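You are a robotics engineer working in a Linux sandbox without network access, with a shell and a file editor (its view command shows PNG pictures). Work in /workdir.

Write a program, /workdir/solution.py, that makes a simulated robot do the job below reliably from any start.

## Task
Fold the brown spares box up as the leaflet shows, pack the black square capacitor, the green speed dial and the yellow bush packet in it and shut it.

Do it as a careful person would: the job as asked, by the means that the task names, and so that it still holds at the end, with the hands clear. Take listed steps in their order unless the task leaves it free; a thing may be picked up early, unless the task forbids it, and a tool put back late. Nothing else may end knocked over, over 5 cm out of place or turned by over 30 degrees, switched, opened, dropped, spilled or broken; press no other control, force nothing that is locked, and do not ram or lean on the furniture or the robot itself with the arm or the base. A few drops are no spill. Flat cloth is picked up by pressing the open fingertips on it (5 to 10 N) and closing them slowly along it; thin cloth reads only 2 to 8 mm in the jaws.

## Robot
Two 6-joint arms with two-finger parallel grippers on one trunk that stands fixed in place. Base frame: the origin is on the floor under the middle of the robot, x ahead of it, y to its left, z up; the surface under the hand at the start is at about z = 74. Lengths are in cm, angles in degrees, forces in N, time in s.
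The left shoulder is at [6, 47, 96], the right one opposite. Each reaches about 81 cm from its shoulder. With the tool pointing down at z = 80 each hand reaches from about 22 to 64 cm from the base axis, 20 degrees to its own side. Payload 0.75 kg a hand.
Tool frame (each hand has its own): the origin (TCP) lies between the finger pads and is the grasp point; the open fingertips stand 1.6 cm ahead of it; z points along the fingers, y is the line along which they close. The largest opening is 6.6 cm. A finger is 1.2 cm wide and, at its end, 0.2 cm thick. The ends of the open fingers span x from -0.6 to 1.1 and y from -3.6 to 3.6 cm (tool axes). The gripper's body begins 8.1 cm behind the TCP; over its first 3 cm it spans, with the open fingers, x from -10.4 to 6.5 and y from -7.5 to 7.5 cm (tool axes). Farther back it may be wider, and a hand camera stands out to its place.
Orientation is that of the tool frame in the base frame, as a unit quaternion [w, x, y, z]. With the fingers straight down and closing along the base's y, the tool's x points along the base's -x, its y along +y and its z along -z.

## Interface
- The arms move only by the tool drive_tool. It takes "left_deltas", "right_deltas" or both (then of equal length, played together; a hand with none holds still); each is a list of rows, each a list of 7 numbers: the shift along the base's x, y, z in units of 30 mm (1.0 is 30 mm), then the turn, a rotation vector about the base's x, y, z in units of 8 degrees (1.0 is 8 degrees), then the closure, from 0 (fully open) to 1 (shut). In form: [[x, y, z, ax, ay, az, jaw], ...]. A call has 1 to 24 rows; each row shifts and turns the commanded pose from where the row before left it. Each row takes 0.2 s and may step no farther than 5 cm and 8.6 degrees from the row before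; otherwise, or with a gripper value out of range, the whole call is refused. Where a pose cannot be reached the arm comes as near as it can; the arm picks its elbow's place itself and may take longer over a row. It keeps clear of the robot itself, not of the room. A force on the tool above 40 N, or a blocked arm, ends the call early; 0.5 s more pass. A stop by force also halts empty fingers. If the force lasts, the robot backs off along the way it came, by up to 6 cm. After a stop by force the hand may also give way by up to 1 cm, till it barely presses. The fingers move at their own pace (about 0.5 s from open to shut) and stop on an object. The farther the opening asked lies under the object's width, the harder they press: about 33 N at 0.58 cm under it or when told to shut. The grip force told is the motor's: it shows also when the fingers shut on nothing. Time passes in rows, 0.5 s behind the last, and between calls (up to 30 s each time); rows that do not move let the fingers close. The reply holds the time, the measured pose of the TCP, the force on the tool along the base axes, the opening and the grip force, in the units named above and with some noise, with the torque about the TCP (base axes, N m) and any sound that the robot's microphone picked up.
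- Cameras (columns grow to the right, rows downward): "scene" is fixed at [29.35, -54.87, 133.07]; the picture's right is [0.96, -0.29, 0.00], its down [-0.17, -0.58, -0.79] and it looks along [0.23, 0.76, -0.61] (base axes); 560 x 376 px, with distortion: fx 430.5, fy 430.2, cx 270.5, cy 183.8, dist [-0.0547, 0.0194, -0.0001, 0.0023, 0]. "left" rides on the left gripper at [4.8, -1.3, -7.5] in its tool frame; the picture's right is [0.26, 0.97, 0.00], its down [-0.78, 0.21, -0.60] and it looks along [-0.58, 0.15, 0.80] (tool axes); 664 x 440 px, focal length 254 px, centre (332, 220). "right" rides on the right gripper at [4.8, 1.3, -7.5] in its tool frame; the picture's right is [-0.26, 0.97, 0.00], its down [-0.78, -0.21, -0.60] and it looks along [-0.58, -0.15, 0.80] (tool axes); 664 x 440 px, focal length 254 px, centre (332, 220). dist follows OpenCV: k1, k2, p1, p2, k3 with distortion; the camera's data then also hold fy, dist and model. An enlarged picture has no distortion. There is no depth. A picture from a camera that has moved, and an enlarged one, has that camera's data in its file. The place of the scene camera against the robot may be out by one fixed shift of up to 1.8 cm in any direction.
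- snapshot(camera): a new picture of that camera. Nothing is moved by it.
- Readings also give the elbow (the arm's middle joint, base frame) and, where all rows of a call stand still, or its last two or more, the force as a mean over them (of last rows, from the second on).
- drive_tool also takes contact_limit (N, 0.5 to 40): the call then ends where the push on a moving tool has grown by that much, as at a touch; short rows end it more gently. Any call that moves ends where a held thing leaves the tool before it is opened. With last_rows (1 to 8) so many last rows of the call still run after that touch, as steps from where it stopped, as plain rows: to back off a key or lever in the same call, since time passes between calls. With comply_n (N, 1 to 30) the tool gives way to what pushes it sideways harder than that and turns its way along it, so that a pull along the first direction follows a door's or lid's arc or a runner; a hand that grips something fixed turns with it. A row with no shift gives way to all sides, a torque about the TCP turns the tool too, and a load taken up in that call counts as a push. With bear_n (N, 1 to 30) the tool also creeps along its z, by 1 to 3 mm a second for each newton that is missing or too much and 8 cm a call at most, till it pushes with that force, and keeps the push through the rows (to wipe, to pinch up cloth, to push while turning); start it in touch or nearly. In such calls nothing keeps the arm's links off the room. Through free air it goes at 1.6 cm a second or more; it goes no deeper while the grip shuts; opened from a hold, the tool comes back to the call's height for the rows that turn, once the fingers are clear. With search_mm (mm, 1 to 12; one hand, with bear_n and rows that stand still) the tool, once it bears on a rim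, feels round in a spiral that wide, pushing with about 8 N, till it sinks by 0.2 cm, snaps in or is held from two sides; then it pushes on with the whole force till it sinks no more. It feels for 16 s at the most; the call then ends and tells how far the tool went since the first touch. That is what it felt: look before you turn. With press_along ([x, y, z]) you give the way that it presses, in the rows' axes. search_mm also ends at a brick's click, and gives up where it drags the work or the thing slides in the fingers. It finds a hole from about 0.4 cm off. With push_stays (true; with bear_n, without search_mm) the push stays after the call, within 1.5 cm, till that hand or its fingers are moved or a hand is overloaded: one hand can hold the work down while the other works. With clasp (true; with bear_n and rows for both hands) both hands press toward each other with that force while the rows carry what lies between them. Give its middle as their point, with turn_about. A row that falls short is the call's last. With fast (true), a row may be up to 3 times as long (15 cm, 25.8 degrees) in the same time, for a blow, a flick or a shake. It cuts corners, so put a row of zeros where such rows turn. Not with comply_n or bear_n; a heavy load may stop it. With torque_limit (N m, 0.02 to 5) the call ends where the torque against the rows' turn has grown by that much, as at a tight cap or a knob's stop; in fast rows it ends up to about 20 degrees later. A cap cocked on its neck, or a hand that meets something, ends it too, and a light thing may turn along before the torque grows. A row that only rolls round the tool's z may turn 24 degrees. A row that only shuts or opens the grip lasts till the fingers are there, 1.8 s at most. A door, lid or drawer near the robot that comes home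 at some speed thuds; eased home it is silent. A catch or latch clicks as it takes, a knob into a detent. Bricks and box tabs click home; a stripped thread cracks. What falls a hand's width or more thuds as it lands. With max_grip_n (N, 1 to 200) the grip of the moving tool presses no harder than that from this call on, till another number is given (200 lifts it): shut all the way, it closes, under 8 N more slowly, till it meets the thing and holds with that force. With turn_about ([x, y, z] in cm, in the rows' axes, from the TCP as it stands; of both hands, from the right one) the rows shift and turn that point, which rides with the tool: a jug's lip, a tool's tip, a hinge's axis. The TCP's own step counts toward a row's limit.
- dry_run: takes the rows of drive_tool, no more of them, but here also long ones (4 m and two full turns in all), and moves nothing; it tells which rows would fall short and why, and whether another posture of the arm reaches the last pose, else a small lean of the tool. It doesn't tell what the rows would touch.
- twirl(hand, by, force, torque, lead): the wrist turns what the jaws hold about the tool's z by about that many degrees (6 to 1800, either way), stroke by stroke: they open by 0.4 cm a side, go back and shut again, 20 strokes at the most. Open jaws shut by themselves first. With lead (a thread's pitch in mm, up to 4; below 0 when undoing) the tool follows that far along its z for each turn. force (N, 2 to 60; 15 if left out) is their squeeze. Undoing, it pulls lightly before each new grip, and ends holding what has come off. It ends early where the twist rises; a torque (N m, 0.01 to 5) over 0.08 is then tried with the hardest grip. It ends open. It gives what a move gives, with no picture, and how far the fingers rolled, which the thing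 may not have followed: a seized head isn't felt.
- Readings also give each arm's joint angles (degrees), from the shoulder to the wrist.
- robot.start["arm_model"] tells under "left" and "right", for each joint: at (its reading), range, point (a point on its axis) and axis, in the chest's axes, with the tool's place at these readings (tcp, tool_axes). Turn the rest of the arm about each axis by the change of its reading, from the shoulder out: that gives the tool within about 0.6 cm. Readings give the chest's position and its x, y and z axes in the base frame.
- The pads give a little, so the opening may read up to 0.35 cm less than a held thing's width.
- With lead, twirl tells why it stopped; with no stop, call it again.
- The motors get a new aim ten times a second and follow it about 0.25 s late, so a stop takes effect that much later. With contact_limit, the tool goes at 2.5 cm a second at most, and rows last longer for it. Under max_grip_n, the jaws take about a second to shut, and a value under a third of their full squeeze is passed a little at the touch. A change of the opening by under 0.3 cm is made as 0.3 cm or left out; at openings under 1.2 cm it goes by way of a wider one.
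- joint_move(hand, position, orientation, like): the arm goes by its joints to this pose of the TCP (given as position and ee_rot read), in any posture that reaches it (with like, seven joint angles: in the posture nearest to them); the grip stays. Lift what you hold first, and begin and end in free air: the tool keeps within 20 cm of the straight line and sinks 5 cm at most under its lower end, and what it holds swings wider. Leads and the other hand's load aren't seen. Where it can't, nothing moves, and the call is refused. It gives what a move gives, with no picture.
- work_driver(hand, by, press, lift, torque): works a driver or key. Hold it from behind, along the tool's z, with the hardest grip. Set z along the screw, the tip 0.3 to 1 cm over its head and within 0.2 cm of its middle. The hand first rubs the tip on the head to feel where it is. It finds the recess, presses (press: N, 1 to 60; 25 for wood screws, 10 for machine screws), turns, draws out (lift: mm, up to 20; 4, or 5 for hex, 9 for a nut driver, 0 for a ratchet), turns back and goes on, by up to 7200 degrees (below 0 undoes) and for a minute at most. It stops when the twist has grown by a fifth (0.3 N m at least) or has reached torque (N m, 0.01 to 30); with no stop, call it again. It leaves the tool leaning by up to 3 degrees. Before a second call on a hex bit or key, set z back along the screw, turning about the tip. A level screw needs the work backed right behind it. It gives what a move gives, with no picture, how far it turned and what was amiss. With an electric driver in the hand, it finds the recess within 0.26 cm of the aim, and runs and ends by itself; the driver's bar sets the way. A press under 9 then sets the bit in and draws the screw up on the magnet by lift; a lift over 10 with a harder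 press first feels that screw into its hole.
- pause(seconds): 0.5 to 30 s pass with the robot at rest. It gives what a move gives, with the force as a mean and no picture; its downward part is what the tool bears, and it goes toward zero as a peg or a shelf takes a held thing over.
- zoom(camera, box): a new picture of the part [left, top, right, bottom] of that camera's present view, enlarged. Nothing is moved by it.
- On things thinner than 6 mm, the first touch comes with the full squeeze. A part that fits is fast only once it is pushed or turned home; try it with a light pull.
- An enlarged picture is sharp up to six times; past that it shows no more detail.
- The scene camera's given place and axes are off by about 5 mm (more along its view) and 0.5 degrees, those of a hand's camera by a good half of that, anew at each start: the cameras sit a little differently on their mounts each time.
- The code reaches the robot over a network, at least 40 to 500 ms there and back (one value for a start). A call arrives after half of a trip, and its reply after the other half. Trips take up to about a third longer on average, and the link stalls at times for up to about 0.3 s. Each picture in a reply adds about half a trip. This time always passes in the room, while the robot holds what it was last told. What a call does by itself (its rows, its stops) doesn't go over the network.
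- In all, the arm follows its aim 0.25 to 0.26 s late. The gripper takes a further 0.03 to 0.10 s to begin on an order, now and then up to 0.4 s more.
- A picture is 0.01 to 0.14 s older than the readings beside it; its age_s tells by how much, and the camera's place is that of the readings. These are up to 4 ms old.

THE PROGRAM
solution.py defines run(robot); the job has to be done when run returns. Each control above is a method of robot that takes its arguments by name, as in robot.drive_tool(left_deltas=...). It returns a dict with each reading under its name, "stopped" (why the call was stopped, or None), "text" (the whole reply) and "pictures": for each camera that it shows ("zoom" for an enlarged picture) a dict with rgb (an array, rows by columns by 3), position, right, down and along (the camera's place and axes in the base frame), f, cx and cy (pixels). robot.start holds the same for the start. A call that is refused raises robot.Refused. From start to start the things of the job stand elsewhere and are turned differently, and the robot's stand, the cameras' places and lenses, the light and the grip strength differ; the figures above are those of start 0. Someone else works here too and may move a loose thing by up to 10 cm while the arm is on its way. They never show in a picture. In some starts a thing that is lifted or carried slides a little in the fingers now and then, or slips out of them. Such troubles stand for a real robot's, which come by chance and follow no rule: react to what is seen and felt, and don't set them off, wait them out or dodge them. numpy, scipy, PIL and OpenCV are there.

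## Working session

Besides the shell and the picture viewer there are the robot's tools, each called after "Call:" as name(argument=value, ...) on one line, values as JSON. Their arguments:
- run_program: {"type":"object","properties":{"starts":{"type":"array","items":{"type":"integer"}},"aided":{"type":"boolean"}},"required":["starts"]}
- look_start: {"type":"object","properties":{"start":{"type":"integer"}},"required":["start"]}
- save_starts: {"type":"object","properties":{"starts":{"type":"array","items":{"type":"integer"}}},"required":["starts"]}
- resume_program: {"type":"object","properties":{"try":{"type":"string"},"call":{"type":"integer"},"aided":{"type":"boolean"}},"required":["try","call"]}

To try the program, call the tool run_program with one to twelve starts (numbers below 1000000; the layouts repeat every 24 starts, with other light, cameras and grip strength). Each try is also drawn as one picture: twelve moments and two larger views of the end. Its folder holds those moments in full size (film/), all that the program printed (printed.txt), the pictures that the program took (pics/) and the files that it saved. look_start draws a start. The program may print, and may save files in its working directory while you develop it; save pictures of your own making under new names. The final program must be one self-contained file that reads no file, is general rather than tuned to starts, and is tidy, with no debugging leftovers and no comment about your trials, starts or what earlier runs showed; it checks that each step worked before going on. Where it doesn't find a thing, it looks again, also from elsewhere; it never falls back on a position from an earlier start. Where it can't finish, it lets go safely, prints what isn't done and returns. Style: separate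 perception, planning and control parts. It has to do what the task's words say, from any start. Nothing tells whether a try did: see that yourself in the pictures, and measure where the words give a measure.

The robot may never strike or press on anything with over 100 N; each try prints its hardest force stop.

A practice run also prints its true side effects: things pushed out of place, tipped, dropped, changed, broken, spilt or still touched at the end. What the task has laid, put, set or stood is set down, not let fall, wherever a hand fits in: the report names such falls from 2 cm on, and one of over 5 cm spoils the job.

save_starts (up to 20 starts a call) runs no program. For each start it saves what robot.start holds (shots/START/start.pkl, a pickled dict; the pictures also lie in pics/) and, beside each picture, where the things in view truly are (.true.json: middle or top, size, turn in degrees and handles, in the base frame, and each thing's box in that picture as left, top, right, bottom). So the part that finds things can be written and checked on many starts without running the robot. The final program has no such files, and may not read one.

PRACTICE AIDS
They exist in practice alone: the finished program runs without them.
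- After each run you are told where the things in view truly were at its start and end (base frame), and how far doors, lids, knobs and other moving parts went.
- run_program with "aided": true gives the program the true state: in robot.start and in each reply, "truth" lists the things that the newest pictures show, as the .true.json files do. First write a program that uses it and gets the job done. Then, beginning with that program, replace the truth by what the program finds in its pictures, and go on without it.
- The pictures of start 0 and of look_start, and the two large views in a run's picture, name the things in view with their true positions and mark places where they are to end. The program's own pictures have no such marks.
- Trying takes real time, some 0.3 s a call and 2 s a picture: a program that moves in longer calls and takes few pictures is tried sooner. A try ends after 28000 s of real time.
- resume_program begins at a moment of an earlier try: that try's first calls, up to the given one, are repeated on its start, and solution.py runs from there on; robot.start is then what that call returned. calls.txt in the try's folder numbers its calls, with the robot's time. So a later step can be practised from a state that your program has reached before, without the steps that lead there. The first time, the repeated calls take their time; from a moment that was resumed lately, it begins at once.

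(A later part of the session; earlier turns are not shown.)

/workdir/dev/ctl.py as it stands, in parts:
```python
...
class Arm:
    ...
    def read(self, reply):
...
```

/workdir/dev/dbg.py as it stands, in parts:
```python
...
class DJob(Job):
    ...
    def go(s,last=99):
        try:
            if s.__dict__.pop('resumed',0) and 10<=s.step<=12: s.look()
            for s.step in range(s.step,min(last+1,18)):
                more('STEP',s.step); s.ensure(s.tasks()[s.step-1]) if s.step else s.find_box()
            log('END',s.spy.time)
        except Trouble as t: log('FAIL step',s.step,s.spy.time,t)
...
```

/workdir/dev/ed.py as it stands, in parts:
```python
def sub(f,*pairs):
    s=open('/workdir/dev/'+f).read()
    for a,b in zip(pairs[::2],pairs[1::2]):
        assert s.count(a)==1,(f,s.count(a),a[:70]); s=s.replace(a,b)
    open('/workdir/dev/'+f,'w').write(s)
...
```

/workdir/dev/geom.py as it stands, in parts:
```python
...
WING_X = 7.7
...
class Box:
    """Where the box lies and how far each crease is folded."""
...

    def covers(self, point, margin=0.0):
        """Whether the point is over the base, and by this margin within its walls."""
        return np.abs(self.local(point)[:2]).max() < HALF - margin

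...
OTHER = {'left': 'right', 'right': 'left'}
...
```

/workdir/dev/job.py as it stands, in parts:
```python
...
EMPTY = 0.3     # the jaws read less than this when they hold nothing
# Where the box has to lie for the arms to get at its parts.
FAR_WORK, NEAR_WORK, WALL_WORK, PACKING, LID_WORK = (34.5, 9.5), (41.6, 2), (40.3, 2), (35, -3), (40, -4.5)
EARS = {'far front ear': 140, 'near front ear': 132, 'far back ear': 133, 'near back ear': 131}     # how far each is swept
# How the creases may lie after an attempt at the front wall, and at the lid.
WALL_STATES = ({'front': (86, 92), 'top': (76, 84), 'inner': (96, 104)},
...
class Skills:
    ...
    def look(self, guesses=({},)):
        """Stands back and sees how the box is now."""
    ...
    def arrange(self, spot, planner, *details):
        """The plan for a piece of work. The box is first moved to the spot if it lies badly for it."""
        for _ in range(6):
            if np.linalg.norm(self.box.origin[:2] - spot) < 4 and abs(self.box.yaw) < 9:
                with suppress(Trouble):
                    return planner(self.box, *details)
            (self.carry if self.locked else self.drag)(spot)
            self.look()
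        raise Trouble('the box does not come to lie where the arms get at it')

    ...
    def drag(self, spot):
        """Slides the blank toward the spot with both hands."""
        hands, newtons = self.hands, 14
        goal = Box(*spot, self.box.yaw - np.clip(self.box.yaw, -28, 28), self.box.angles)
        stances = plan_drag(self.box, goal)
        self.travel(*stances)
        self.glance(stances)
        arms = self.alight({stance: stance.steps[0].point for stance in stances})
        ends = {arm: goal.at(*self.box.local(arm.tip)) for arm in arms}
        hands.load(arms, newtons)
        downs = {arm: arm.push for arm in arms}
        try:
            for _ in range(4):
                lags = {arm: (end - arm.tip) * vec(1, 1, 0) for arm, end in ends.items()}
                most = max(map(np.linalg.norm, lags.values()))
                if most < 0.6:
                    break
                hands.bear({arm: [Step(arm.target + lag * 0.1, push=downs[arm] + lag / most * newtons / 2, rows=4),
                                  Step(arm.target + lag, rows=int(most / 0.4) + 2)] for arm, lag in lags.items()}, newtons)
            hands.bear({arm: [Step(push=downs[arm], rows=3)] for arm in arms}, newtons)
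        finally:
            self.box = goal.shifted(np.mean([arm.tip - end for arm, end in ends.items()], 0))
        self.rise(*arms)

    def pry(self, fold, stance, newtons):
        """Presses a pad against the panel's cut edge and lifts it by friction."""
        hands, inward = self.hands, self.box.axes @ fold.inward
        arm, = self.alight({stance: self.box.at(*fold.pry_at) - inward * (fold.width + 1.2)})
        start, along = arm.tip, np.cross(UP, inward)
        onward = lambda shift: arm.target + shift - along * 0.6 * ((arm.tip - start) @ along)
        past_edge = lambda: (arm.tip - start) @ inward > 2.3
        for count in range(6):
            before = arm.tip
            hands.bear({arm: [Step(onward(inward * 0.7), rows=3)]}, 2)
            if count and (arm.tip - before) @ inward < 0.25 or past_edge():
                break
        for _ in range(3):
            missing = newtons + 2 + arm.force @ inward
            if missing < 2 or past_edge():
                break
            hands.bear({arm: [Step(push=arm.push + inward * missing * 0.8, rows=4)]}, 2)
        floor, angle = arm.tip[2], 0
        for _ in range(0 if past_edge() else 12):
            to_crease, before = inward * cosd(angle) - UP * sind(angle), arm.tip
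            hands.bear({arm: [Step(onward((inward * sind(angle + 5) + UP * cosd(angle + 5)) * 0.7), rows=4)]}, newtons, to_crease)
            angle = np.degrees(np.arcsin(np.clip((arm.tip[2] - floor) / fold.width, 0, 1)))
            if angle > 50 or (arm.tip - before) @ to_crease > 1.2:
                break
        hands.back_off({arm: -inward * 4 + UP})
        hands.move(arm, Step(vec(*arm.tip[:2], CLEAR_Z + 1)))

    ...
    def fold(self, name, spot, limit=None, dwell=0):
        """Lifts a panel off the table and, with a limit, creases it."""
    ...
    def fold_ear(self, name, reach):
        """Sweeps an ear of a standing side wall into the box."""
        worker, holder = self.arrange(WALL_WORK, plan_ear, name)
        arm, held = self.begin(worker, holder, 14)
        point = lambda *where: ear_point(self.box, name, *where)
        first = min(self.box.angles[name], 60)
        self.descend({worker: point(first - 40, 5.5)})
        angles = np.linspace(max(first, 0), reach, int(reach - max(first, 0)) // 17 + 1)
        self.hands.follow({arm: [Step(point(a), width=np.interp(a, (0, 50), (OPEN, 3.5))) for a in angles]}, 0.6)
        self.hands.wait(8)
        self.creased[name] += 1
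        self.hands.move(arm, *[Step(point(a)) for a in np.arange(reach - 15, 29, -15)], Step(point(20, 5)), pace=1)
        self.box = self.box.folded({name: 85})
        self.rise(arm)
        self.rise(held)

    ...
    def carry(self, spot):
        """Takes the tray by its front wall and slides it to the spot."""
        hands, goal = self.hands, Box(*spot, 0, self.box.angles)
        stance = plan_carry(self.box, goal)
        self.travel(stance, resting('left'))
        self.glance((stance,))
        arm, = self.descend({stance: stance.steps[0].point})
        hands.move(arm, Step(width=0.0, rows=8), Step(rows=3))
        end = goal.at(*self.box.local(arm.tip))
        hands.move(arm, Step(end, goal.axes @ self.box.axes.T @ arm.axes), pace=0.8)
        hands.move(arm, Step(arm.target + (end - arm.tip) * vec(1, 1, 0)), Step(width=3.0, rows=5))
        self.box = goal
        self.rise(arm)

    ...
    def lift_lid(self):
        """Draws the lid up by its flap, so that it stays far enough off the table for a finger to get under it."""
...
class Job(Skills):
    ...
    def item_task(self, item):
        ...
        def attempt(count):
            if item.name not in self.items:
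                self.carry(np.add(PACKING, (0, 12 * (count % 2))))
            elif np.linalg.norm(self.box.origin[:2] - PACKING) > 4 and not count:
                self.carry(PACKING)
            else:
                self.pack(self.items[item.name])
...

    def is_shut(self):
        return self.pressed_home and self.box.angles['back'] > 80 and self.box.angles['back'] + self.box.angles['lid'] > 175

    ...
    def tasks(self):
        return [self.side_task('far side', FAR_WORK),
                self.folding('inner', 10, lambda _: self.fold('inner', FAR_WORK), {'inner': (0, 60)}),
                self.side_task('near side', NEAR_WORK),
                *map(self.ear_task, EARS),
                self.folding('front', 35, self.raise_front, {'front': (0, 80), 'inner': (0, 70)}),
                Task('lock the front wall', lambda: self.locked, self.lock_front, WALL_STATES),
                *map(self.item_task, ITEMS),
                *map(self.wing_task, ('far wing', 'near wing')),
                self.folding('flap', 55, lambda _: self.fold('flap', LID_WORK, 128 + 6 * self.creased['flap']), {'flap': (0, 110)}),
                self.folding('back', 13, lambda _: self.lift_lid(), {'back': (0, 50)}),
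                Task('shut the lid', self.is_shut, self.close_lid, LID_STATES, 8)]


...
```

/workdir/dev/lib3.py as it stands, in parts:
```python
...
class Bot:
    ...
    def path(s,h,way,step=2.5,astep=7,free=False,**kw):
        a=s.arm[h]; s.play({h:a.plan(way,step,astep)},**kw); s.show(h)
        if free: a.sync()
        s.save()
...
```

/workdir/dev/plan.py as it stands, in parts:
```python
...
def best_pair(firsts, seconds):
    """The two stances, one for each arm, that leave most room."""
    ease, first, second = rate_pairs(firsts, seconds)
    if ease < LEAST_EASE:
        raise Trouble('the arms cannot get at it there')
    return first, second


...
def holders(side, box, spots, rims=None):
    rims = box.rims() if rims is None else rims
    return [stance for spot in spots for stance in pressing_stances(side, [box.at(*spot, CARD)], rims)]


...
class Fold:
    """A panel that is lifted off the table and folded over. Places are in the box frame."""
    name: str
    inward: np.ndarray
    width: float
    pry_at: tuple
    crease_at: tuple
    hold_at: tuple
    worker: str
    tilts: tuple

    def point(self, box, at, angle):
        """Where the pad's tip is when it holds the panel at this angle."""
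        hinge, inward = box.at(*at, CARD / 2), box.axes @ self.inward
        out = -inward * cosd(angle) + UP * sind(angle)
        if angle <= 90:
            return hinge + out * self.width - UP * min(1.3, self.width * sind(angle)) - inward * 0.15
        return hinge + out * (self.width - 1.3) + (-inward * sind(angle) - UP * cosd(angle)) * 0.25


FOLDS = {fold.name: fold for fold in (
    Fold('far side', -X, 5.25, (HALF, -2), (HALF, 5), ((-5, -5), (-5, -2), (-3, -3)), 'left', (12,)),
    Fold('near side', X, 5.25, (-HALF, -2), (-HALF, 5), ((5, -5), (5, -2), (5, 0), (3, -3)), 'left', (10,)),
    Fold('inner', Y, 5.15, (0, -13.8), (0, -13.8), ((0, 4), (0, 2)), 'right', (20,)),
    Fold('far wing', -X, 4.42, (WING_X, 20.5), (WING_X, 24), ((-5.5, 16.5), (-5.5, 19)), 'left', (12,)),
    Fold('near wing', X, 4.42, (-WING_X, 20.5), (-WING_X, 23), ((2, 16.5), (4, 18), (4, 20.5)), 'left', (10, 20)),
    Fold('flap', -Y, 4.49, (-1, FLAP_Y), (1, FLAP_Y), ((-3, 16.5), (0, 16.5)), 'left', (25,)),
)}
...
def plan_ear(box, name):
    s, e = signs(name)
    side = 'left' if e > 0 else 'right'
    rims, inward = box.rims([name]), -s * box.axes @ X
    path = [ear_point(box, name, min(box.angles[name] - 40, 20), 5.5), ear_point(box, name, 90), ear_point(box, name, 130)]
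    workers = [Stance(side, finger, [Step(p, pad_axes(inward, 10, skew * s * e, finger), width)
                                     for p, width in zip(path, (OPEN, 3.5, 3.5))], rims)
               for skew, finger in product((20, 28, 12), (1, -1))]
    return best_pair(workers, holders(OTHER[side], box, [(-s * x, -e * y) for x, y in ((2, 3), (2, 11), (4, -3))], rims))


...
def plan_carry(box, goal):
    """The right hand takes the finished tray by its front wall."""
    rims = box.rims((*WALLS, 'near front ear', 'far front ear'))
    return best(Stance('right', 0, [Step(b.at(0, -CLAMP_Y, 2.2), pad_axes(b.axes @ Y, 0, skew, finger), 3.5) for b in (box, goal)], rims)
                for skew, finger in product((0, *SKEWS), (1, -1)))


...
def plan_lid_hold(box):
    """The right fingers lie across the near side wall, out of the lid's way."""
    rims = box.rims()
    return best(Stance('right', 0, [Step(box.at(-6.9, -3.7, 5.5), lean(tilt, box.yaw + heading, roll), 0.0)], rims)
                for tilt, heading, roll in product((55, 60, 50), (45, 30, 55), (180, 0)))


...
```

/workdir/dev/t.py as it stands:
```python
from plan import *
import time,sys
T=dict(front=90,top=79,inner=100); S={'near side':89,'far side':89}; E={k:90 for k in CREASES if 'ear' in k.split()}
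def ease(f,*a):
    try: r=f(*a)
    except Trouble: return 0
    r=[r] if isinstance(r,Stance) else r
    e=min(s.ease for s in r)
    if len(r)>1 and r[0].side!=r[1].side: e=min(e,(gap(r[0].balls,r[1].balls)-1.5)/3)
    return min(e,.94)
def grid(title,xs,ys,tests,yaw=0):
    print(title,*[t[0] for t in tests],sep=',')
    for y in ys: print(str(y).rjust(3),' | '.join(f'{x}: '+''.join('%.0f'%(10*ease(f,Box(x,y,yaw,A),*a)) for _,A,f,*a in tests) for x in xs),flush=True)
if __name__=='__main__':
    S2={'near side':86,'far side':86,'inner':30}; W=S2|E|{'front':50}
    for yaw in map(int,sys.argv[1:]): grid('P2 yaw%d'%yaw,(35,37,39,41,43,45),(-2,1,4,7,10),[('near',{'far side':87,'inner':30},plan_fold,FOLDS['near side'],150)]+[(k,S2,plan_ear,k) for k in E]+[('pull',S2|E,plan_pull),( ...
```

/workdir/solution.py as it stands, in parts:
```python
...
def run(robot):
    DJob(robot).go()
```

```bash
cd /workdir/dev; cat ed.py; python - <<'E'
from ed import *
sub('job.py',
"FAR_WORK, NEAR_WORK, WALL_WORK, PACKING, LID_WORK = (34.5, 9.5), (41.6, 2), (40.3, 2), (35, -3), (40, -4.5)",
"FAR_WORK, NEAR_WORK, WALL_WORK = (34.5, 9.5, 0), (41.6, 2, 0), (40.3, 2, 0)\nPACKING, LID_WORK = (35, -3, 0), (40, -4.5, -3)",
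"# Where the box has to lie for","# Where the box has to lie (x, y, yaw) for",
"# How the creases may lie after an attempt at the front","BACK_EARS = {'far back ear': (60, 111), 'near back ear': (60, 111)}\n# How the creases may lie after an attempt at the front",
"if np.linalg.norm(self.box.origin[:2] - spot) < 4 and abs(self.box.yaw) < 9:","if self.box.is_near(*spot, 6 if self.locked else 9):",
"goal = Box(*spot, self.box.yaw - np.clip(self.box.yaw, -28, 28), self.box.angles)","goal = Box(*spot[:2], self.box.yaw + np.clip(spot[2] - self.box.yaw, -28, 28), self.box.angles)",
"Box(*spot, 0, self.box.angles)","Box(*spot, self.box.angles)",
"self.carry(np.add(PACKING, (0, 12 * (count % 2))))","self.carry(PACKING + Y * 12 * (count % 2))",
"elif np.linalg.norm(self.box.origin[:2] - PACKING) > 4 and not count:","elif not count and not self.box.is_near(*PACKING, 15):",
"    def pry(self, fold, stance, newtons):","    def pry(self, fold, stance, preload, newtons=12):",
"missing = newtons + 2 + arm.force @ inward","missing = preload + arm.force @ inward",
"""        for _ in range(3):
            if self.box.angles[name] < lifted:
                self.pry(fold, worker, 12)""","""        for more in (0, 0, -3):
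            if self.box.angles[name] < lifted:
                self.pry(fold, worker, fold.preload + more)""",
"self.arrange(WALL_WORK, plan_ear, name)","self.arrange(LID_WORK if self.locked else WALL_WORK, plan_ear, name)",
"""    def is_shut(self):""","""    def raise_back(self, _):
        \"\"\"An ear that stands out over the back wall would hold it down.\"\"\"
        for name in BACK_EARS:
            if self.box.angles[name] < 84:
                self.fold_ear(name, 112)
                self.look((BACK_EARS,))
        self.lift_lid()

    def is_shut(self):""",
"128 + 6 * self.creased['flap']), {'flap': (0, 110)}),","128 + 6 * self.creased['flap']),\n                             {'flap': (0, 110)} | BACK_EARS),",
"lambda _: self.lift_lid(), {'back': (0, 50)}),","self.raise_back, {'back': (0, 50), 'lid': (0, 28)} | BACK_EARS),",
)
sub('geom.py',"""    def covers(self""","""    def is_near(self, x, y, yaw, degrees):
        return np.linalg.norm(self.origin[:2] - (x, y)) < 4 and abs(self.yaw - yaw) < degrees

    def covers(self""")
sub('plan.py',"    tilts: tuple\n","    tilts: tuple\n    preload: float = 14.0\n",
"(-WING_X, 23), ((2","(-WING_X, 24.5), ((2","'left', (25,)),","'left', (25,), 10.0),",
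"""    return best_pair(workers, holders(OTHER[side], box, [(-s * x""","""    if box.angles['front'] > 80:
        return best_pair(workers, [plan_lid_hold(box)])
    return best_pair(workers, holders(OTHER[side], box, [(-s * x""")
E
cat > t7.py <<'E'
from t import *
A=T|S|E; W={'far wing':96}; W2=W|{'near wing':96}; F=W2|{'flap':68}
cy=lambda b:plan_carry(b,Box(40,-4.5,-3,b.angles))
for yaw in map(int,sys.argv[1:]):
    grid('yaw%d'%yaw,(38,39.5,41,42.5),(-6,-4.5,-3),[('nw',A|W,plan_fold,FOLDS['near wing'],170)]+[(k,A|F|{k:72},plan_ear,k) for k in('far back ear','near back ear')],yaw)
    grid('yaw%d'%yaw,(30,33,36,39,42,45,48),(-14,-11,-8,0,8,14),[('carry',A|F,cy)],yaw)
E
(python t7.py -5 > o1.txt &  python t7.py 1 > o2.txt; wait); cat o1.txt o2.txt
```

```text
def sub(f,*pairs):
    s=open('/workdir/dev/'+f).read()
    for a,b in zip(pairs[::2],pairs[1::2]):
        assert s.count(a)==1,(f,s.count(a),a[:70]); s=s.replace(a,b)
    open('/workdir/dev/'+f,'w').write(s)
def between(f,a,b,new):
    """replace from a up to (not including) b; b None = to the end"""
    s=open('/workdir/dev/'+f).read(); assert s.count(a)==1,(f,s.count(a),a); i=s.index(a); j=s.index(b,i+1) if b else len(s)
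    open('/workdir/dev/'+f,'w').write(s[:i]+new+s[j:])
yaw-5,nw,far back ear,near back ear
 -6 38: 788 | 39.5: 678 | 41: 678 | 42.5: 678
-4.5 38: 688 | 39.5: 688 | 41: 578 | 42.5: 678
 -3 38: 688 | 39.5: 588 | 41: 588 | 42.5: 478
yaw-5,carry
-14 30: 6 | 33: 6 | 36: 6 | 39: 6 | 42: 6 | 45: 6 | 48: 6
-11 30: 9 | 33: 9 | 36: 9 | 39: 9 | 42: 9 | 45: 9 | 48: 9
 -8 30: 9 | 33: 9 | 36: 9 | 39: 9 | 42: 9 | 45: 9 | 48: 8
  0 30: 9 | 33: 9 | 36: 9 | 39: 9 | 42: 9 | 45: 9 | 48: 9
  8 30: 9 | 33: 9 | 36: 9 | 39: 9 | 42: 9 | 45: 9 | 48: 8
 14 30: 9 | 33: 9 | 36: 9 | 39: 5 | 42: 0 | 45: 0 | 48: 0
yaw1,nw,far back ear,near back ear
 -6 38: 055 | 39.5: 688 | 41: 578 | 42.5: 678
-4.5 38: 077 | 39.5: 688 | 41: 588 | 42.5: 578
 -3 38: 088 | 39.5: 488 | 41: 588 | 42.5: 588
yaw1,carry
-14 30: 6 | 33: 6 | 36: 6 | 39: 6 | 42: 6 | 45: 6 | 48: 6
-11 30: 9 | 33: 9 | 36: 9 | 39: 9 | 42: 9 | 45: 9 | 48: 9
 -8 30: 9 | 33: 9 | 36: 9 | 39: 9 | 42: 9 | 45: 9 | 48: 9
  0 30: 9 | 33: 9 | 36: 9 | 39: 9 | 42: 9 | 45: 9 | 48: 9
  8 30: 9 | 33: 9 | 36: 9 | 39: 9 | 42: 9 | 45: 9 | 48: 9
 14 30: 9 | 33: 9 | 36: 9 | 39: 7 | 42: 0 | 45: 0 | 48: 0
```

```bash
cd /workdir/dev; cat > build.py <<'E'
import re,ast
HEAD='''"""Folds the spares box, packs the three parts into it and shuts it.

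The parts of this file: models of the box and the arms, planning, perception, control, and the job itself."""
import re
from collections import Counter
from collections.abc import Callable
from contextlib import suppress
from copy import copy
from dataclasses import dataclass, replace
from itertools import product, takewhile

import cv2
import numpy as np
from scipy.ndimage import gaussian_filter1d, uniform_filter1d
from scipy.optimize import minimize
from scipy.spatial.distance import cdist
from scipy.spatial.transform import Rotation
'''
parts=[]
for f in ('geom','plan','see','ctl','job'):
    lines=open(f'/workdir/dev/{f}.py').read().split('\n')
    for l in lines:
        if re.match(r'(from|import) ',l) and '*' not in l:
            for n in re.split(r',\s*',l.split('import ')[1]): assert n in HEAD,l
    parts.append('\n'.join(l for l in lines if not re.match(r'(from|import) ',l)).strip('\n'))
src=HEAD+'\n\n'+'\n\n\n'.join(parts)+'\n'
tree=ast.parse(src)
defs=[n.name for n in ast.walk(tree) if isinstance(n,(ast.FunctionDef,ast.ClassDef))]+[t.id for n in tree.body if isinstance(n,ast.Assign) for u in n.targets for t in ast.walk(u) if isinstance(t,ast.Name)]
print('unused:',[d for d in defs if len(re.findall(r'\b'+d+r'\b',src))<2 and d!='run'])
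top=[n.name for n in tree.body if hasattr(n,'name')]+[t.id for n in tree.body if isinstance(n,ast.Assign) for u in n.targets for t in ast.walk(u) if isinstance(t,ast.Name)]
print('twice:',{d for d in top if top.count(d)>1},'lines',src.count('\n'),'widest',max(map(len,src.split('\n'))))
open('/workdir/solution.py','w').write(src)
E
cat > stub <<'E'
#!/bin/sh
printf "import sys; sys.path.insert(0,'/workdir/dev')\nfrom dbg import *\ndef run(robot):\n    DJob(robot).go()\n" > /workdir/solution.py
E
chmod +x stub; python build.py; cd /workdir; python -c "import solution"; dev/stub; cat solution.py
```

```text
unused: ['ground', 'JOINT_LOW']
twice: set() lines 2014 widest 146
import sys; sys.path.insert(0,'/workdir/dev')
from dbg import *
def run(robot):
    DJob(robot).go()
```

Call:
run_program(starts=[48,51,52,53,54,56,59,60,61,62,63,66], aided=true)

```text
start 48: the program ran to its end; ended at 1480 s after 954 calls; force stops 1, the hardest at 40 N; side effects: none; picture: runs/085_start48/film.png
truly, at the start (base frame, cm): brown spares box middle [37.1, 3.4, 74.1], turned -4.0 degrees; black square capacitor middle [58.6, 20.4, 74.9], turned 47.0 degrees; brown spares box inside top [37.1, 3.6, 74.3], turned -4.0 degrees; green speed dial middle [56.0, 27.1, 74.9], turned 176.0 degrees; yellow bush packet middle [59.9, 11.0, 74.9], turned 162.0 degrees; brown spares box lid flap middle [39.0, 34.3, 74.1], turned to 0.0 degrees (shut 90.0, open 0.0); long spacer middle [36.8, 56.5, 78.6], turned 90.0 degrees; brown spares box lid middle [38.4, 24.5, 74.1], turned to 0.0 degrees (shut 90.0, open 0.0); brown spares box right lid wing middle [48.1, 24.3, 74.1], turned to 0.0 degrees (shut 90.0, open 0.0); brown spares box left front ear middle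 [25.7, -6.6, 74.1], turned to -0.0 degrees (shut 90.0, open 0.0); brown spares box left lid wing middle [28.7, 25.5, 74.1], turned to 0.0 degrees (shut 90.0, open 0.0); brown spares box front wall middle [36.4, -7.4, 74.1], turned to -0.0 degrees (shut 90.0, open 0.0); brass thumb nut middle [31.8, 56.5, 75.5], turned 90.0 degrees; long spacer middle [36.8, 61.5, 78.6], turned 90.0 degrees; brown spares box left side middle [26.3, 4.1, 74.1], turned to -0.0 degrees (shut 90.0, open 0.0); brown spares box wall top middle [36.2, -10.4, 74.1], turned to -0.0 degrees (shut 90.0, open 0.0)
truly, at the end (base frame, cm): brown spares box middle [36.9, -5.8, 74.1], turned -4.0 degrees; brown spares box inside top [37.0, -5.6, 74.3], turned -4.0 degrees; brown spares box wall top middle [36.4, -13.6, 79.5], turned to 75.0 degrees (shut 90.0, open 0.0); brown spares box lid middle [37.0, -5.2, 79.1], turned to 93.8 degrees (shut 90.0, open 0.0); brown spares box inner wall middle [36.4, -13.2, 77.0], turned to 104.0 degrees (shut 90.0, open 0.0); brown spares box front wall middle [36.3, -13.9, 76.8], turned to 89.7 degrees (shut 90.0, open 0.0); brown spares box lid flap middle [36.4, -12.8, 76.6], turned to 86.2 degrees (shut 90.0, open 0.0); brown spares box left lid wing middle [29.5, -4.8, 77.1], turned to 95.3 degrees (shut 90.0, open 0.0); brown spares box left side middle [28.9, -5.2, 76.8], turned to 91.4 degrees (shut 90.0, open 0.0); brown spares box back wall middle [37.6, 2.4, 76.8], turned to 88.7 degrees (shut 90.0, open 0.0); brown spares box right side middle [45.1, -6.4, 76.8], turned to 89.6 degrees (shut 90.0, open 0.0); small folded blue t-shirt middle [40.0, -32.0, 77.1], turned -89.0 degrees; small folded grey t-shirt middle [40.3, -31.5, 75.0], turned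 -91.0 degrees; leaflet middle [77.7, 14.0, 87.3], turned -90.0 degrees
truly, parts that move: brown spares box lid flap turns from 90 (shut) to 0 (open) degrees: 0 at the start, 0 to 128 on the way, 86.2 at the end; brown spares box lid turns from 90 (shut) to 0 (open) degrees: 0 at the start, -0.5 to 93.8 on the way, 93.8 at the end; brown spares box right lid wing turns from 90 (shut) to 0 (open) degrees: 0 at the start, 0 to 172 on the way, 95.5 at the end; brown spares box left front ear turns from 90 (shut) to 0 (open) degrees: -0 at the start, -48.1 to 151.3 on the way, 89.6 at the end; brown spares box left lid wing turns from 90 (shut) to 0 (open) degrees: 0 at the start, 0 to 172 on the way, 95.3 at the end; brown spares box front wall turns from 90 (shut) to 0 (open) degrees: -0 at the start, -0 to 90.6 on the way, 89.7 at the end; brown spares box left side turns from 90 (shut) to 0 (open) degrees: -0 at the start, -0 to 151.8 on the way, 91.4 at the end; brown spares box wall top turns from 90 (shut) to 0 (open) degrees: -0 at the start, -1.5 to 80.2 on the way, 75 at the end

start 51: the program ran to its end; ended at 1547 s after 987 calls; force stops 0; side effects: none; picture: runs/085_start51/film.png
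truly, at the start (base frame, cm): brown spares box middle [36.0, 3.7, 74.1], turned 11.0 degrees; black square capacitor middle [59.9, -1.2, 74.9], turned 38.0 degrees; brown spares box inside top [36.0, 3.9, 74.3], turned 11.0 degrees; green speed dial middle [58.4, 29.7, 74.9], turned 133.0 degrees; yellow bush packet middle [55.1, 17.5, 74.9], turned 53.0 degrees; brown spares box wall top middle [38.7, -9.9, 74.1], turned to -0.0 degrees (shut 90.0, open 0.0); brown spares box front wall middle [38.1, -6.9, 74.1], turned to -0.0 degrees (shut 90.0, open 0.0); brown spares box inner wall middle [39.2, -12.7, 74.1], turned to 0.0 degrees (shut 90.0, open 0.0); brown spares box left front ear middle [27.5, -8.9, 74.1], turned to -0.0 degrees (shut 90.0, open 0.0); brown spares box left side middle [25.4, 1.6, 74.1], turned to -0.0 degrees (shut 90.0, open 0.0); brown spares box right front ear middle [48.7, -4.8, 74.1], turned to -0.0 degrees (shut 90.0, open 0.0); brown spares box right lid wing middle [41.5, 26.6, 74.1], turned to 0.0 degrees (shut 90.0, open 0.0); small folded blue t-shirt middle [40.0, -32.0, 77.1], turned -89.0 degrees; brown spares box lid middle [32.0, 24.4, 74.1], turned to 0.0 degrees (shut 90.0, open 0.0); brown spares box right side middle [46.7, 5.8, 74.1], turned to -0.0 degrees (shut 90.0, open 0.0); brown spares box lid flap middle [30.1, 34.1, 74.1], turned to 0.0 degrees (shut 90.0, open 0.0)
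truly, at the end (base frame, cm): brown spares box wall top middle [42.1, -10.7, 79.5], turned to 76.2 degrees (shut 90.0, open 0.0); brown spares box lid middle [41.5, -2.2, 79.1], turned to 94.5 degrees (shut 90.0, open 0.0); brown spares box left lid wing middle [34.0, -2.9, 77.1], turned to 94.1 degrees (shut 90.0, open 0.0); brown spares box back wall middle [41.1, 5.3, 76.8], turned to 87.8 degrees (shut 90.0, open 0.0); brown spares box left side middle [33.5, -3.4, 76.8], turned to 91.4 degrees (shut 90.0, open 0.0); brown spares box inner wall middle [42.0, -10.4, 77.0], turned to 102.8 degrees (shut 90.0, open 0.0); brown spares box front wall middle [42.1, -11.1, 76.8], turned to 89.7 degrees (shut 90.0, open 0.0); brown spares box lid flap middle [42.0, -9.9, 76.6], turned to 85.3 degrees (shut 90.0, open 0.0); brown spares box right side middle [49.7, -2.4, 76.8], turned to 89.7 degrees (shut 90.0, open 0.0); small folded blue t-shirt middle [40.0, -32.0, 77.1], turned -89.0 degrees; small folded grey t-shirt middle [40.3, -31.5, 75.0], turned -91.0 degrees; leaflet middle [78.1, 16.2, 87.3], turned -91.0 degrees
truly, parts that move: brown spares box wall top turns from 90 (shut) to 0 (open) degrees: -0 at the start, -2 to 80.2 on the way, 76.2 at the end; brown spares box front wall turns from 90 (shut) to 0 (open) degrees: -0 at the start, -0 to 90.5 on the way, 89.7 at the end; brown spares box inner wall turns from 90 (shut) to 0 (open) degrees: 0 at the start, 0 to 133.8 on the way, 102.8 at the end; brown spares box left front ear turns from 90 (shut) to 0 (open) degrees: -0 at the start, -37.1 to 148.9 on the way, 89.6 at the end; brown spares box left side turns from 90 (shut) to 0 (open) degrees: -0 at the start, -0 to 149 on the way, 91.4 at the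 end; brown spares box right front ear turns from 90 (shut) to 0 (open) degrees: -0 at the start, -24.9 to 147.2 on the way, 89.6 at the end; brown spares box right lid wing turns from 90 (shut) to 0 (open) degrees: 0 at the start, 0 to 172 on the way, 95.2 at the end; brown spares box lid turns from 90 (shut) to 0 (open) degrees: 0 at the start, -0.4 to 94.7 on the way, 94.5 at the end

start 52: the program ran to its end; ended at 1561 s after 1036 calls; force stops 0; side effects: none; picture: runs/085_start52/film.png
truly, at the start (base frame, cm): brown spares box middle [42.4, 11.0, 74.1], turned 8.0 degrees; black square capacitor middle [62.6, 13.4, 74.9], turned 89.0 degrees; brown spares box inside top [42.4, 11.2, 74.3], turned 8.0 degrees; green speed dial middle [60.2, 21.8, 74.9], turned 168.0 degrees; yellow bush packet middle [60.8, -5.4, 74.9], turned 103.0 degrees; brown spares box left front ear middle [33.3, -1.1, 74.1], turned to -0.0 degrees (shut 90.0, open 0.0); brown spares box left back ear middle [30.2, 20.2, 74.1], turned to 0.0 degrees (shut 90.0, open 0.0); brown spares box back wall middle [40.9, 21.8, 74.1], turned to -0.0 degrees (shut 90.0, open 0.0); brown spares box wall top middle [44.4, -2.6, 74.1], turned to -0.0 degrees (shut 90.0, open 0.0); brown spares box inner wall middle [44.8, -5.6, 74.1], turned to -0.0 degrees (shut 90.0, open 0.0); brown spares box front wall middle [44.0, 0.3, 74.1], turned to -0.0 degrees (shut 90.0, open 0.0); brown spares box left lid wing middle [29.8, 30.9, 74.1], turned to 0.0 degrees (shut 90.0, open 0.0); brown spares box lid middle [39.5, 32.0, 74.1], turned to 0.0 degrees (shut 90.0, open 0.0); brown spares box left side middle [31.7, 9.5, 74.1], turned to -0.0 degrees (shut 90.0, open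 0.0); brown spares box right back ear middle [51.6, 23.2, 74.1], turned to 0.0 degrees (shut 90.0, open 0.0); brown spares box right lid wing middle [49.1, 33.7, 74.1], turned to 0.0 degrees (shut 90.0, open 0.0)
truly, at the end (base frame, cm): brown spares box middle [39.4, -4.6, 74.1], turned 4.0 degrees; brown spares box inside top [39.4, -4.4, 74.3], turned 4.0 degrees; brown spares box wall top middle [40.0, -12.4, 79.5], turned to 76.8 degrees (shut 90.0, open 0.0); brown spares box lid middle [39.4, -3.9, 79.3], turned to 93.6 degrees (shut 90.0, open 0.0); brown spares box left lid wing middle [31.9, -4.7, 77.2], turned to 94.9 degrees (shut 90.0, open 0.0); brown spares box inner wall middle [40.0, -12.0, 77.0], turned to 102.2 degrees (shut 90.0, open 0.0); brown spares box left side middle [31.4, -5.2, 76.8], turned to 91.4 degrees (shut 90.0, open 0.0); brown spares box lid flap middle [40.0, -11.6, 76.9], turned to 86.2 degrees (shut 90.0, open 0.0); brown spares box front wall middle [40.0, -12.7, 76.8], turned to 89.6 degrees (shut 90.0, open 0.0); brown spares box back wall middle [38.8, 3.7, 76.8], turned to 87.7 degrees (shut 90.0, open 0.0); brown spares box right side middle [47.6, -4.0, 76.8], turned to 89.7 degrees (shut 90.0, open 0.0); small folded blue t-shirt middle [40.0, -32.0, 77.1], turned -89.0 degrees; small folded grey t-shirt middle [40.3, -31.5, 75.0], turned -91.0 degrees; leaflet middle [77.7, 14.0, 87.3], turned -90.0 degrees
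truly, parts that move: brown spares box left front ear turns from 90 (shut) to 0 (open) degrees: -0 at the start, -60.2 to 153.9 on the way, 89.6 at the end; brown spares box left back ear turns from 90 (shut) to 0 (open) degrees: 0 at the start, -60.1 to 153 on the way, 89.5 at the end; brown spares box back wall turns from 90 (shut) to 0 (open) degrees: -0 at the start, -1.6 to 90.5 on the way, 87.7 at the end; brown spares box wall top turns from 90 (shut) to 0 (open) degrees: -0 at the start, -1.9 to 80.4 on the way, 76.8 at the end; brown spares box inner wall turns from 90 (shut) to 0 (open) degrees: -0 at the start, -0 to 129 on the way, 102.2 at the end; brown spares box front wall turns from 90 (shut) to 0 (open) degrees: -0 at the start, -0 to 90.5 on the way, 89.6 at the end; brown spares box left lid wing turns from 90 (shut) to 0 (open) degrees: 0 at the start, 0 to 172 on the way, 94.9 at the end; brown spares box lid turns from 90 (shut) to 0 (open) degrees: 0 at the start, -4.2 to 94.7 on the way, 93.6 at the end

start 53: the program ran to its end; ended at 1685 s after 951 calls; force stops 0; side effects: none; picture: runs/085_start53/film.png
truly, at the start (base frame, cm): brown spares box middle [35.5, 11.4, 74.1], turned -15.0 degrees; black square capacitor middle [59.7, 15.3, 74.9], turned 88.0 degrees; brown spares box inside top [35.6, 11.6, 74.3], turned -15.0 degrees; green speed dial middle [51.5, -2.9, 74.9], turned -29.0 degrees; yellow bush packet middle [60.4, 26.6, 74.9], turned -21.0 degrees; brown spares box left lid wing middle [31.5, 34.7, 74.1], turned to 0.0 degrees (shut 90.0, open 0.0); brown spares box lid middle [40.9, 31.9, 74.1], turned to 0.0 degrees (shut 90.0, open 0.0); brown spares box left back ear middle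 [27.8, 24.6, 74.1], turned to 0.0 degrees (shut 90.0, open 0.0); brown spares box back wall middle [38.3, 21.9, 74.1], turned to -0.0 degrees (shut 90.0, open 0.0); brown spares box lid flap middle [43.4, 41.4, 74.1], turned to 0.0 degrees (shut 90.0, open 0.0); brown spares box right lid wing middle [50.4, 29.7, 74.1], turned to 0.0 degrees (shut 90.0, open 0.0); brown spares box right back ear middle [48.7, 19.1, 74.1], turned to 0.0 degrees (shut 90.0, open 0.0); brown spares box left side middle [25.1, 14.2, 74.1], turned to -0.0 degrees (shut 90.0, open 0.0); brown spares box wall top middle [32.0, -1.9, 74.1], turned to -0.0 degrees (shut 90.0, open 0.0); brown spares box inner wall middle [31.3, -4.8, 74.1], turned to -0.0 degrees (shut 90.0, open 0.0); brown spares box front wall middle [32.8, 1.0, 74.1], turned to -0.0 degrees (shut 90.0, open 0.0)
truly, at the end (base frame, cm): brown spares box middle [39.4, -4.7, 74.1], turned 2.0 degrees; brown spares box inside top [39.4, -4.5, 74.3], turned 2.0 degrees; brown spares box wall top middle [39.7, -12.5, 79.5], turned to 77.6 degrees (shut 90.0, open 0.0); brown spares box lid middle [39.4, -4.0, 79.3], turned to 93.5 degrees (shut 90.0, open 0.0); brown spares box left lid wing middle [31.9, -4.6, 77.2], turned to 96.3 degrees (shut 90.0, open 0.0); brown spares box inner wall middle [39.7, -12.1, 77.0], turned to 101.4 degrees (shut 90.0, open 0.0); brown spares box lid flap middle [39.7, -11.7, 76.9], turned to 86.3 degrees (shut 90.0, open 0.0); brown spares box front wall middle [39.7, -12.8, 76.8], turned to 89.6 degrees (shut 90.0, open 0.0); brown spares box left side middle [31.3, -5.0, 76.8], turned to 91.4 degrees (shut 90.0, open 0.0); brown spares box back wall middle [39.0, 3.6, 76.8], turned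 to 87.7 degrees (shut 90.0, open 0.0); brown spares box right side middle [47.5, -4.3, 76.8], turned to 89.6 degrees (shut 90.0, open 0.0); small folded blue t-shirt middle [40.0, -32.0, 77.1], turned -89.0 degrees; small folded grey t-shirt middle [40.3, -31.6, 75.0], turned -91.0 degrees; leaflet middle [76.7, 13.4, 87.3], turned -90.0 degrees
truly, parts that move: brown spares box left lid wing turns from 90 (shut) to 0 (open) degrees: 0 at the start, 0 to 172 on the way, 96.3 at the end; brown spares box lid turns from 90 (shut) to 0 (open) degrees: 0 at the start, -0.4 to 93.8 on the way, 93.5 at the end; brown spares box left back ear turns from 90 (shut) to 0 (open) degrees: 0 at the start, -31.9 to 150.1 on the way, 89.5 at the end; brown spares box back wall turns from 90 (shut) to 0 (open) degrees: -0 at the start, -1.6 to 90.5 on the way, 87.7 at the end; brown spares box lid flap turns from 90 (shut) to 0 (open) degrees: 0 at the start, 0 to 136.7 on the way, 86.3 at the end; brown spares box right lid wing turns from 90 (shut) to 0 (open) degrees: 0 at the start, 0 to 172 on the way, 96.5 at the end; brown spares box right back ear turns from 90 (shut) to 0 (open) degrees: 0 at the start, -28.7 to 148.2 on the way, 89.5 at the end; brown spares box left side turns from 90 (shut) to 0 (open) degrees: -0 at the start, -0 to 147.8 on the way, 91.4 at the end

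start 54: the program ran to its end; ended at 2148 s after 1414 calls; force stops 2, the hardest at 46 N; side effects: none; picture: runs/085_start54/film.png
truly, at the start (base frame, cm): brown spares box middle [42.2, 5.8, 74.1], turned -1.0 degrees; black square capacitor middle [63.1, 26.9, 74.9], turned -14.0 degrees; brown spares box inside top [42.2, 5.9, 74.3], turned -1.0 degrees; green speed dial middle [60.0, -1.3, 74.9], turned 5.0 degrees; yellow bush packet middle [64.0, -9.2, 74.9], turned -128.0 degrees; brown spares box left back ear middle [31.5, 16.6, 74.1], turned to 0.0 degrees (shut 90.0, open 0.0); brown spares box back wall middle [42.3, 16.6, 74.1], turned to -0.0 degrees (shut 90.0, open 0.0); brown spares box left lid wing middle [32.7, 27.3, 74.1], turned to 0.0 degrees (shut 90.0, open 0.0); brown spares box lid middle [42.4, 26.9, 74.1], turned to 0.0 degrees (shut 90.0, open 0.0); brown spares box left front ear middle [31.3, -4.9, 74.1], turned to -0.0 degrees (shut 90.0, open 0.0); brown spares box wall top middle [42.0, -8.0, 74.1], turned to -0.0 degrees (shut 90.0, open 0.0); brown spares box inner wall middle [42.0, -11.0, 74.1], turned to -0.0 degrees (shut 90.0, open 0.0); brown spares box front wall middle [42.1, -5.1, 74.1], turned to -0.0 degrees (shut 90.0, open 0.0); brown spares box left side middle [31.4, 5.9, 74.1], turned to -0.0 degrees (shut 90.0, open 0.0); brown spares box right back ear middle [53.1, 16.4, 74.1], turned to 0.0 degrees (shut 90.0, open 0.0); brown spares box right lid wing middle [52.2, 27.1, 74.1], turned to 0.0 degrees (shut 90.0, open 0.0)
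truly, at the end (base frame, cm): brown spares box middle [40.3, 0.2, 74.1], turned 2.0 degrees; black square capacitor middle [37.4, -1.4, 75.2], turned -118.0 degrees; brown spares box inside top [40.3, 0.4, 74.3], turned 2.0 degrees; green speed dial middle [45.9, 2.1, 75.2], turned -8.0 degrees; yellow bush packet middle [43.4, -2.0, 75.2], turned -100.0 degrees; brown spares box lid flap middle [39.9, 11.5, 91.5], turned to 70.7 degrees (shut 90.0, open 0.0); brown spares box lid middle [39.8, 13.5, 83.1], turned to 75.6 degrees (shut 90.0, open 0.0); brown spares box left lid wing middle [32.4, 11.2, 83.5], turned to 95.2 degrees (shut 90.0, open 0.0); brown spares box right lid wing middle [47.4, 11.8, 83.5], turned to 95.5 degrees (shut 90.0, open 0.0); brown spares box left back ear middle [31.4, 7.5, 78.1], turned to 94.3 degrees (shut 90.0, open 0.0); brown spares box left side middle [30.0, -0.2, 75.7], turned to 35.9 degrees (shut 90.0, open 0.0); brown spares box left front ear middle [30.7, -10.9, 76.1], turned to 8.5 degrees (shut 90.0, open 0.0); brown spares box inner wall middle [40.8, -13.6, 77.8], turned to 57.7 degrees (shut 90.0, open 0.0); brown spares box right front ear middle [46.9, -7.7, 77.7], turned to 83.9 degrees (shut 90.0, open 0.0); brown spares box right back ear middle [46.4, 7.8, 77.6], turned to 98.4 degrees (shut 90.0, open 0.0); brown spares box back wall middle [39.9, 10.9, 74.8], turned to 14.3 degrees (shut 90.0, open 0.0)
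truly, parts that move: brown spares box left back ear turns from 90 (shut) to 0 (open) degrees: 0 at the start, -33 to 160.2 on the way, 94.3 at the end; brown spares box back wall turns from 90 (shut) to 0 (open) degrees: -0 at the start, -1.5 to 54.6 on the way, 14.3 at the end; brown spares box left lid wing turns from 90 (shut) to 0 (open) degrees: 0 at the start, 0 to 172 on the way, 95.2 at the end; brown spares box lid turns from 90 (shut) to 0 (open) degrees: 0 at the start, -3 to 125.5 on the way, 75.6 at the end; brown spares box left front ear turns from 90 (shut) to 0 (open) degrees: -0 at the start, -33 to 150.2 on the way, 8.5 at the end; brown spares box wall top turns from 90 (shut) to 0 (open) degrees: -0 at the start, -3.6 to 80.6 on the way, 30.2 at the end; brown spares box inner wall turns from 90 (shut) to 0 (open) degrees: -0 at the start, -0 to 130.2 on the way, 57.7 at the end; brown spares box front wall turns from 90 (shut) to 0 (open) degrees: -0 at the start, -0.1 to 90.5 on the way, 6.3 at the end

start 56: the program ran to its end; ended at 2282 s after 1180 calls; force stops 5, the hardest at 63 N; side effects: none; picture: runs/085_start56/film.png
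truly, at the start (base frame, cm): brown spares box middle [44.5, 16.8, 74.1], turned -15.0 degrees; black square capacitor middle [68.1, 24.9, 74.9], turned -136.0 degrees; brown spares box inside top [44.5, 17.0, 74.3], turned -15.0 degrees; green speed dial middle [56.9, -9.8, 74.9], turned 122.0 degrees; yellow bush packet middle [62.9, 12.1, 74.9], turned 49.0 degrees; brown spares box left back ear middle [36.9, 30.0, 74.1], turned to 0.0 degrees (shut 90.0, open 0.0); brown spares box left side middle [34.1, 19.7, 74.1], turned to -0.0 degrees (shut 90.0, open 0.0); brown spares box left lid wing middle [40.7, 40.1, 74.1], turned to 0.0 degrees (shut 90.0, open 0.0); brown spares box inner wall middle [40.1, 0.6, 74.1], turned to -0.0 degrees (shut 90.0, open 0.0); brown spares box back wall middle [47.3, 27.3, 74.1], turned to -0.0 degrees (shut 90.0, open 0.0); brown spares box left front ear middle [31.2, 9.3, 74.1], turned to -0.0 degrees (shut 90.0, open 0.0); brown spares box wall top middle [40.9, 3.5, 74.1], turned to -0.0 degrees (shut 90.0, open 0.0); long spacer middle [41.8, 51.5, 78.6], turned 90.0 degrees; brown spares box front wall middle [41.6, 6.4, 74.1], turned to -0.0 degrees (shut 90.0, open 0.0); brown spares box lid middle [50.0, 37.2, 74.1], turned to 0.0 degrees (shut 90.0, open 0.0); brass thumb nut middle [36.8, 51.5, 75.5], turned 90.0 degrees
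truly, at the end (base frame, cm): brown spares box middle [40.8, -3.9, 74.1], turned 6.0 degrees; black square capacitor middle [38.2, -4.1, 75.2], turned 76.0 degrees; brown spares box inside top [40.8, -3.8, 74.3], turned 6.0 degrees; green speed dial middle [45.8, -3.0, 75.2], turned 118.0 degrees; yellow bush packet middle [44.1, -6.5, 75.2], turned -5.0 degrees; brown spares box right lid wing middle [46.2, 17.0, 80.0], turned to 96.8 degrees (shut 90.0, open 0.0); brown spares box lid flap middle [38.0, 24.6, 82.2], turned to 53.5 degrees (shut 90.0, open 0.0); brown spares box left lid wing middle [31.4, 15.5, 80.0], turned to 96.4 degrees (shut 90.0, open 0.0); brown spares box lid middle [38.8, 16.5, 78.0], turned to -2.1 degrees (shut 90.0, open 0.0); brown spares box right back ear middle [45.3, 4.6, 76.9], turned to 84.6 degrees (shut 90.0, open 0.0); brown spares box inner wall middle [41.7, -13.1, 79.3], turned to 76.7 degrees (shut 90.0, open 0.0); brown spares box left back ear middle [34.8, 3.4, 76.9], turned to 89.0 degrees (shut 90.0, open 0.0); brown spares box wall top middle [41.9, -15.6, 78.4], turned to 43.9 degrees (shut 90.0, open 0.0); brown spares box back wall middle [39.7, 6.7, 75.0], turned to 18.4 degrees (shut 90.0, open 0.0); brown spares box left front ear middle [36.3, -12.4, 76.9], turned to 86.9 degrees (shut 90.0, open 0.0); brown spares box left side middle [32.6, -4.7, 76.8], turned to 89.0 degrees (shut 90.0, open 0.0)
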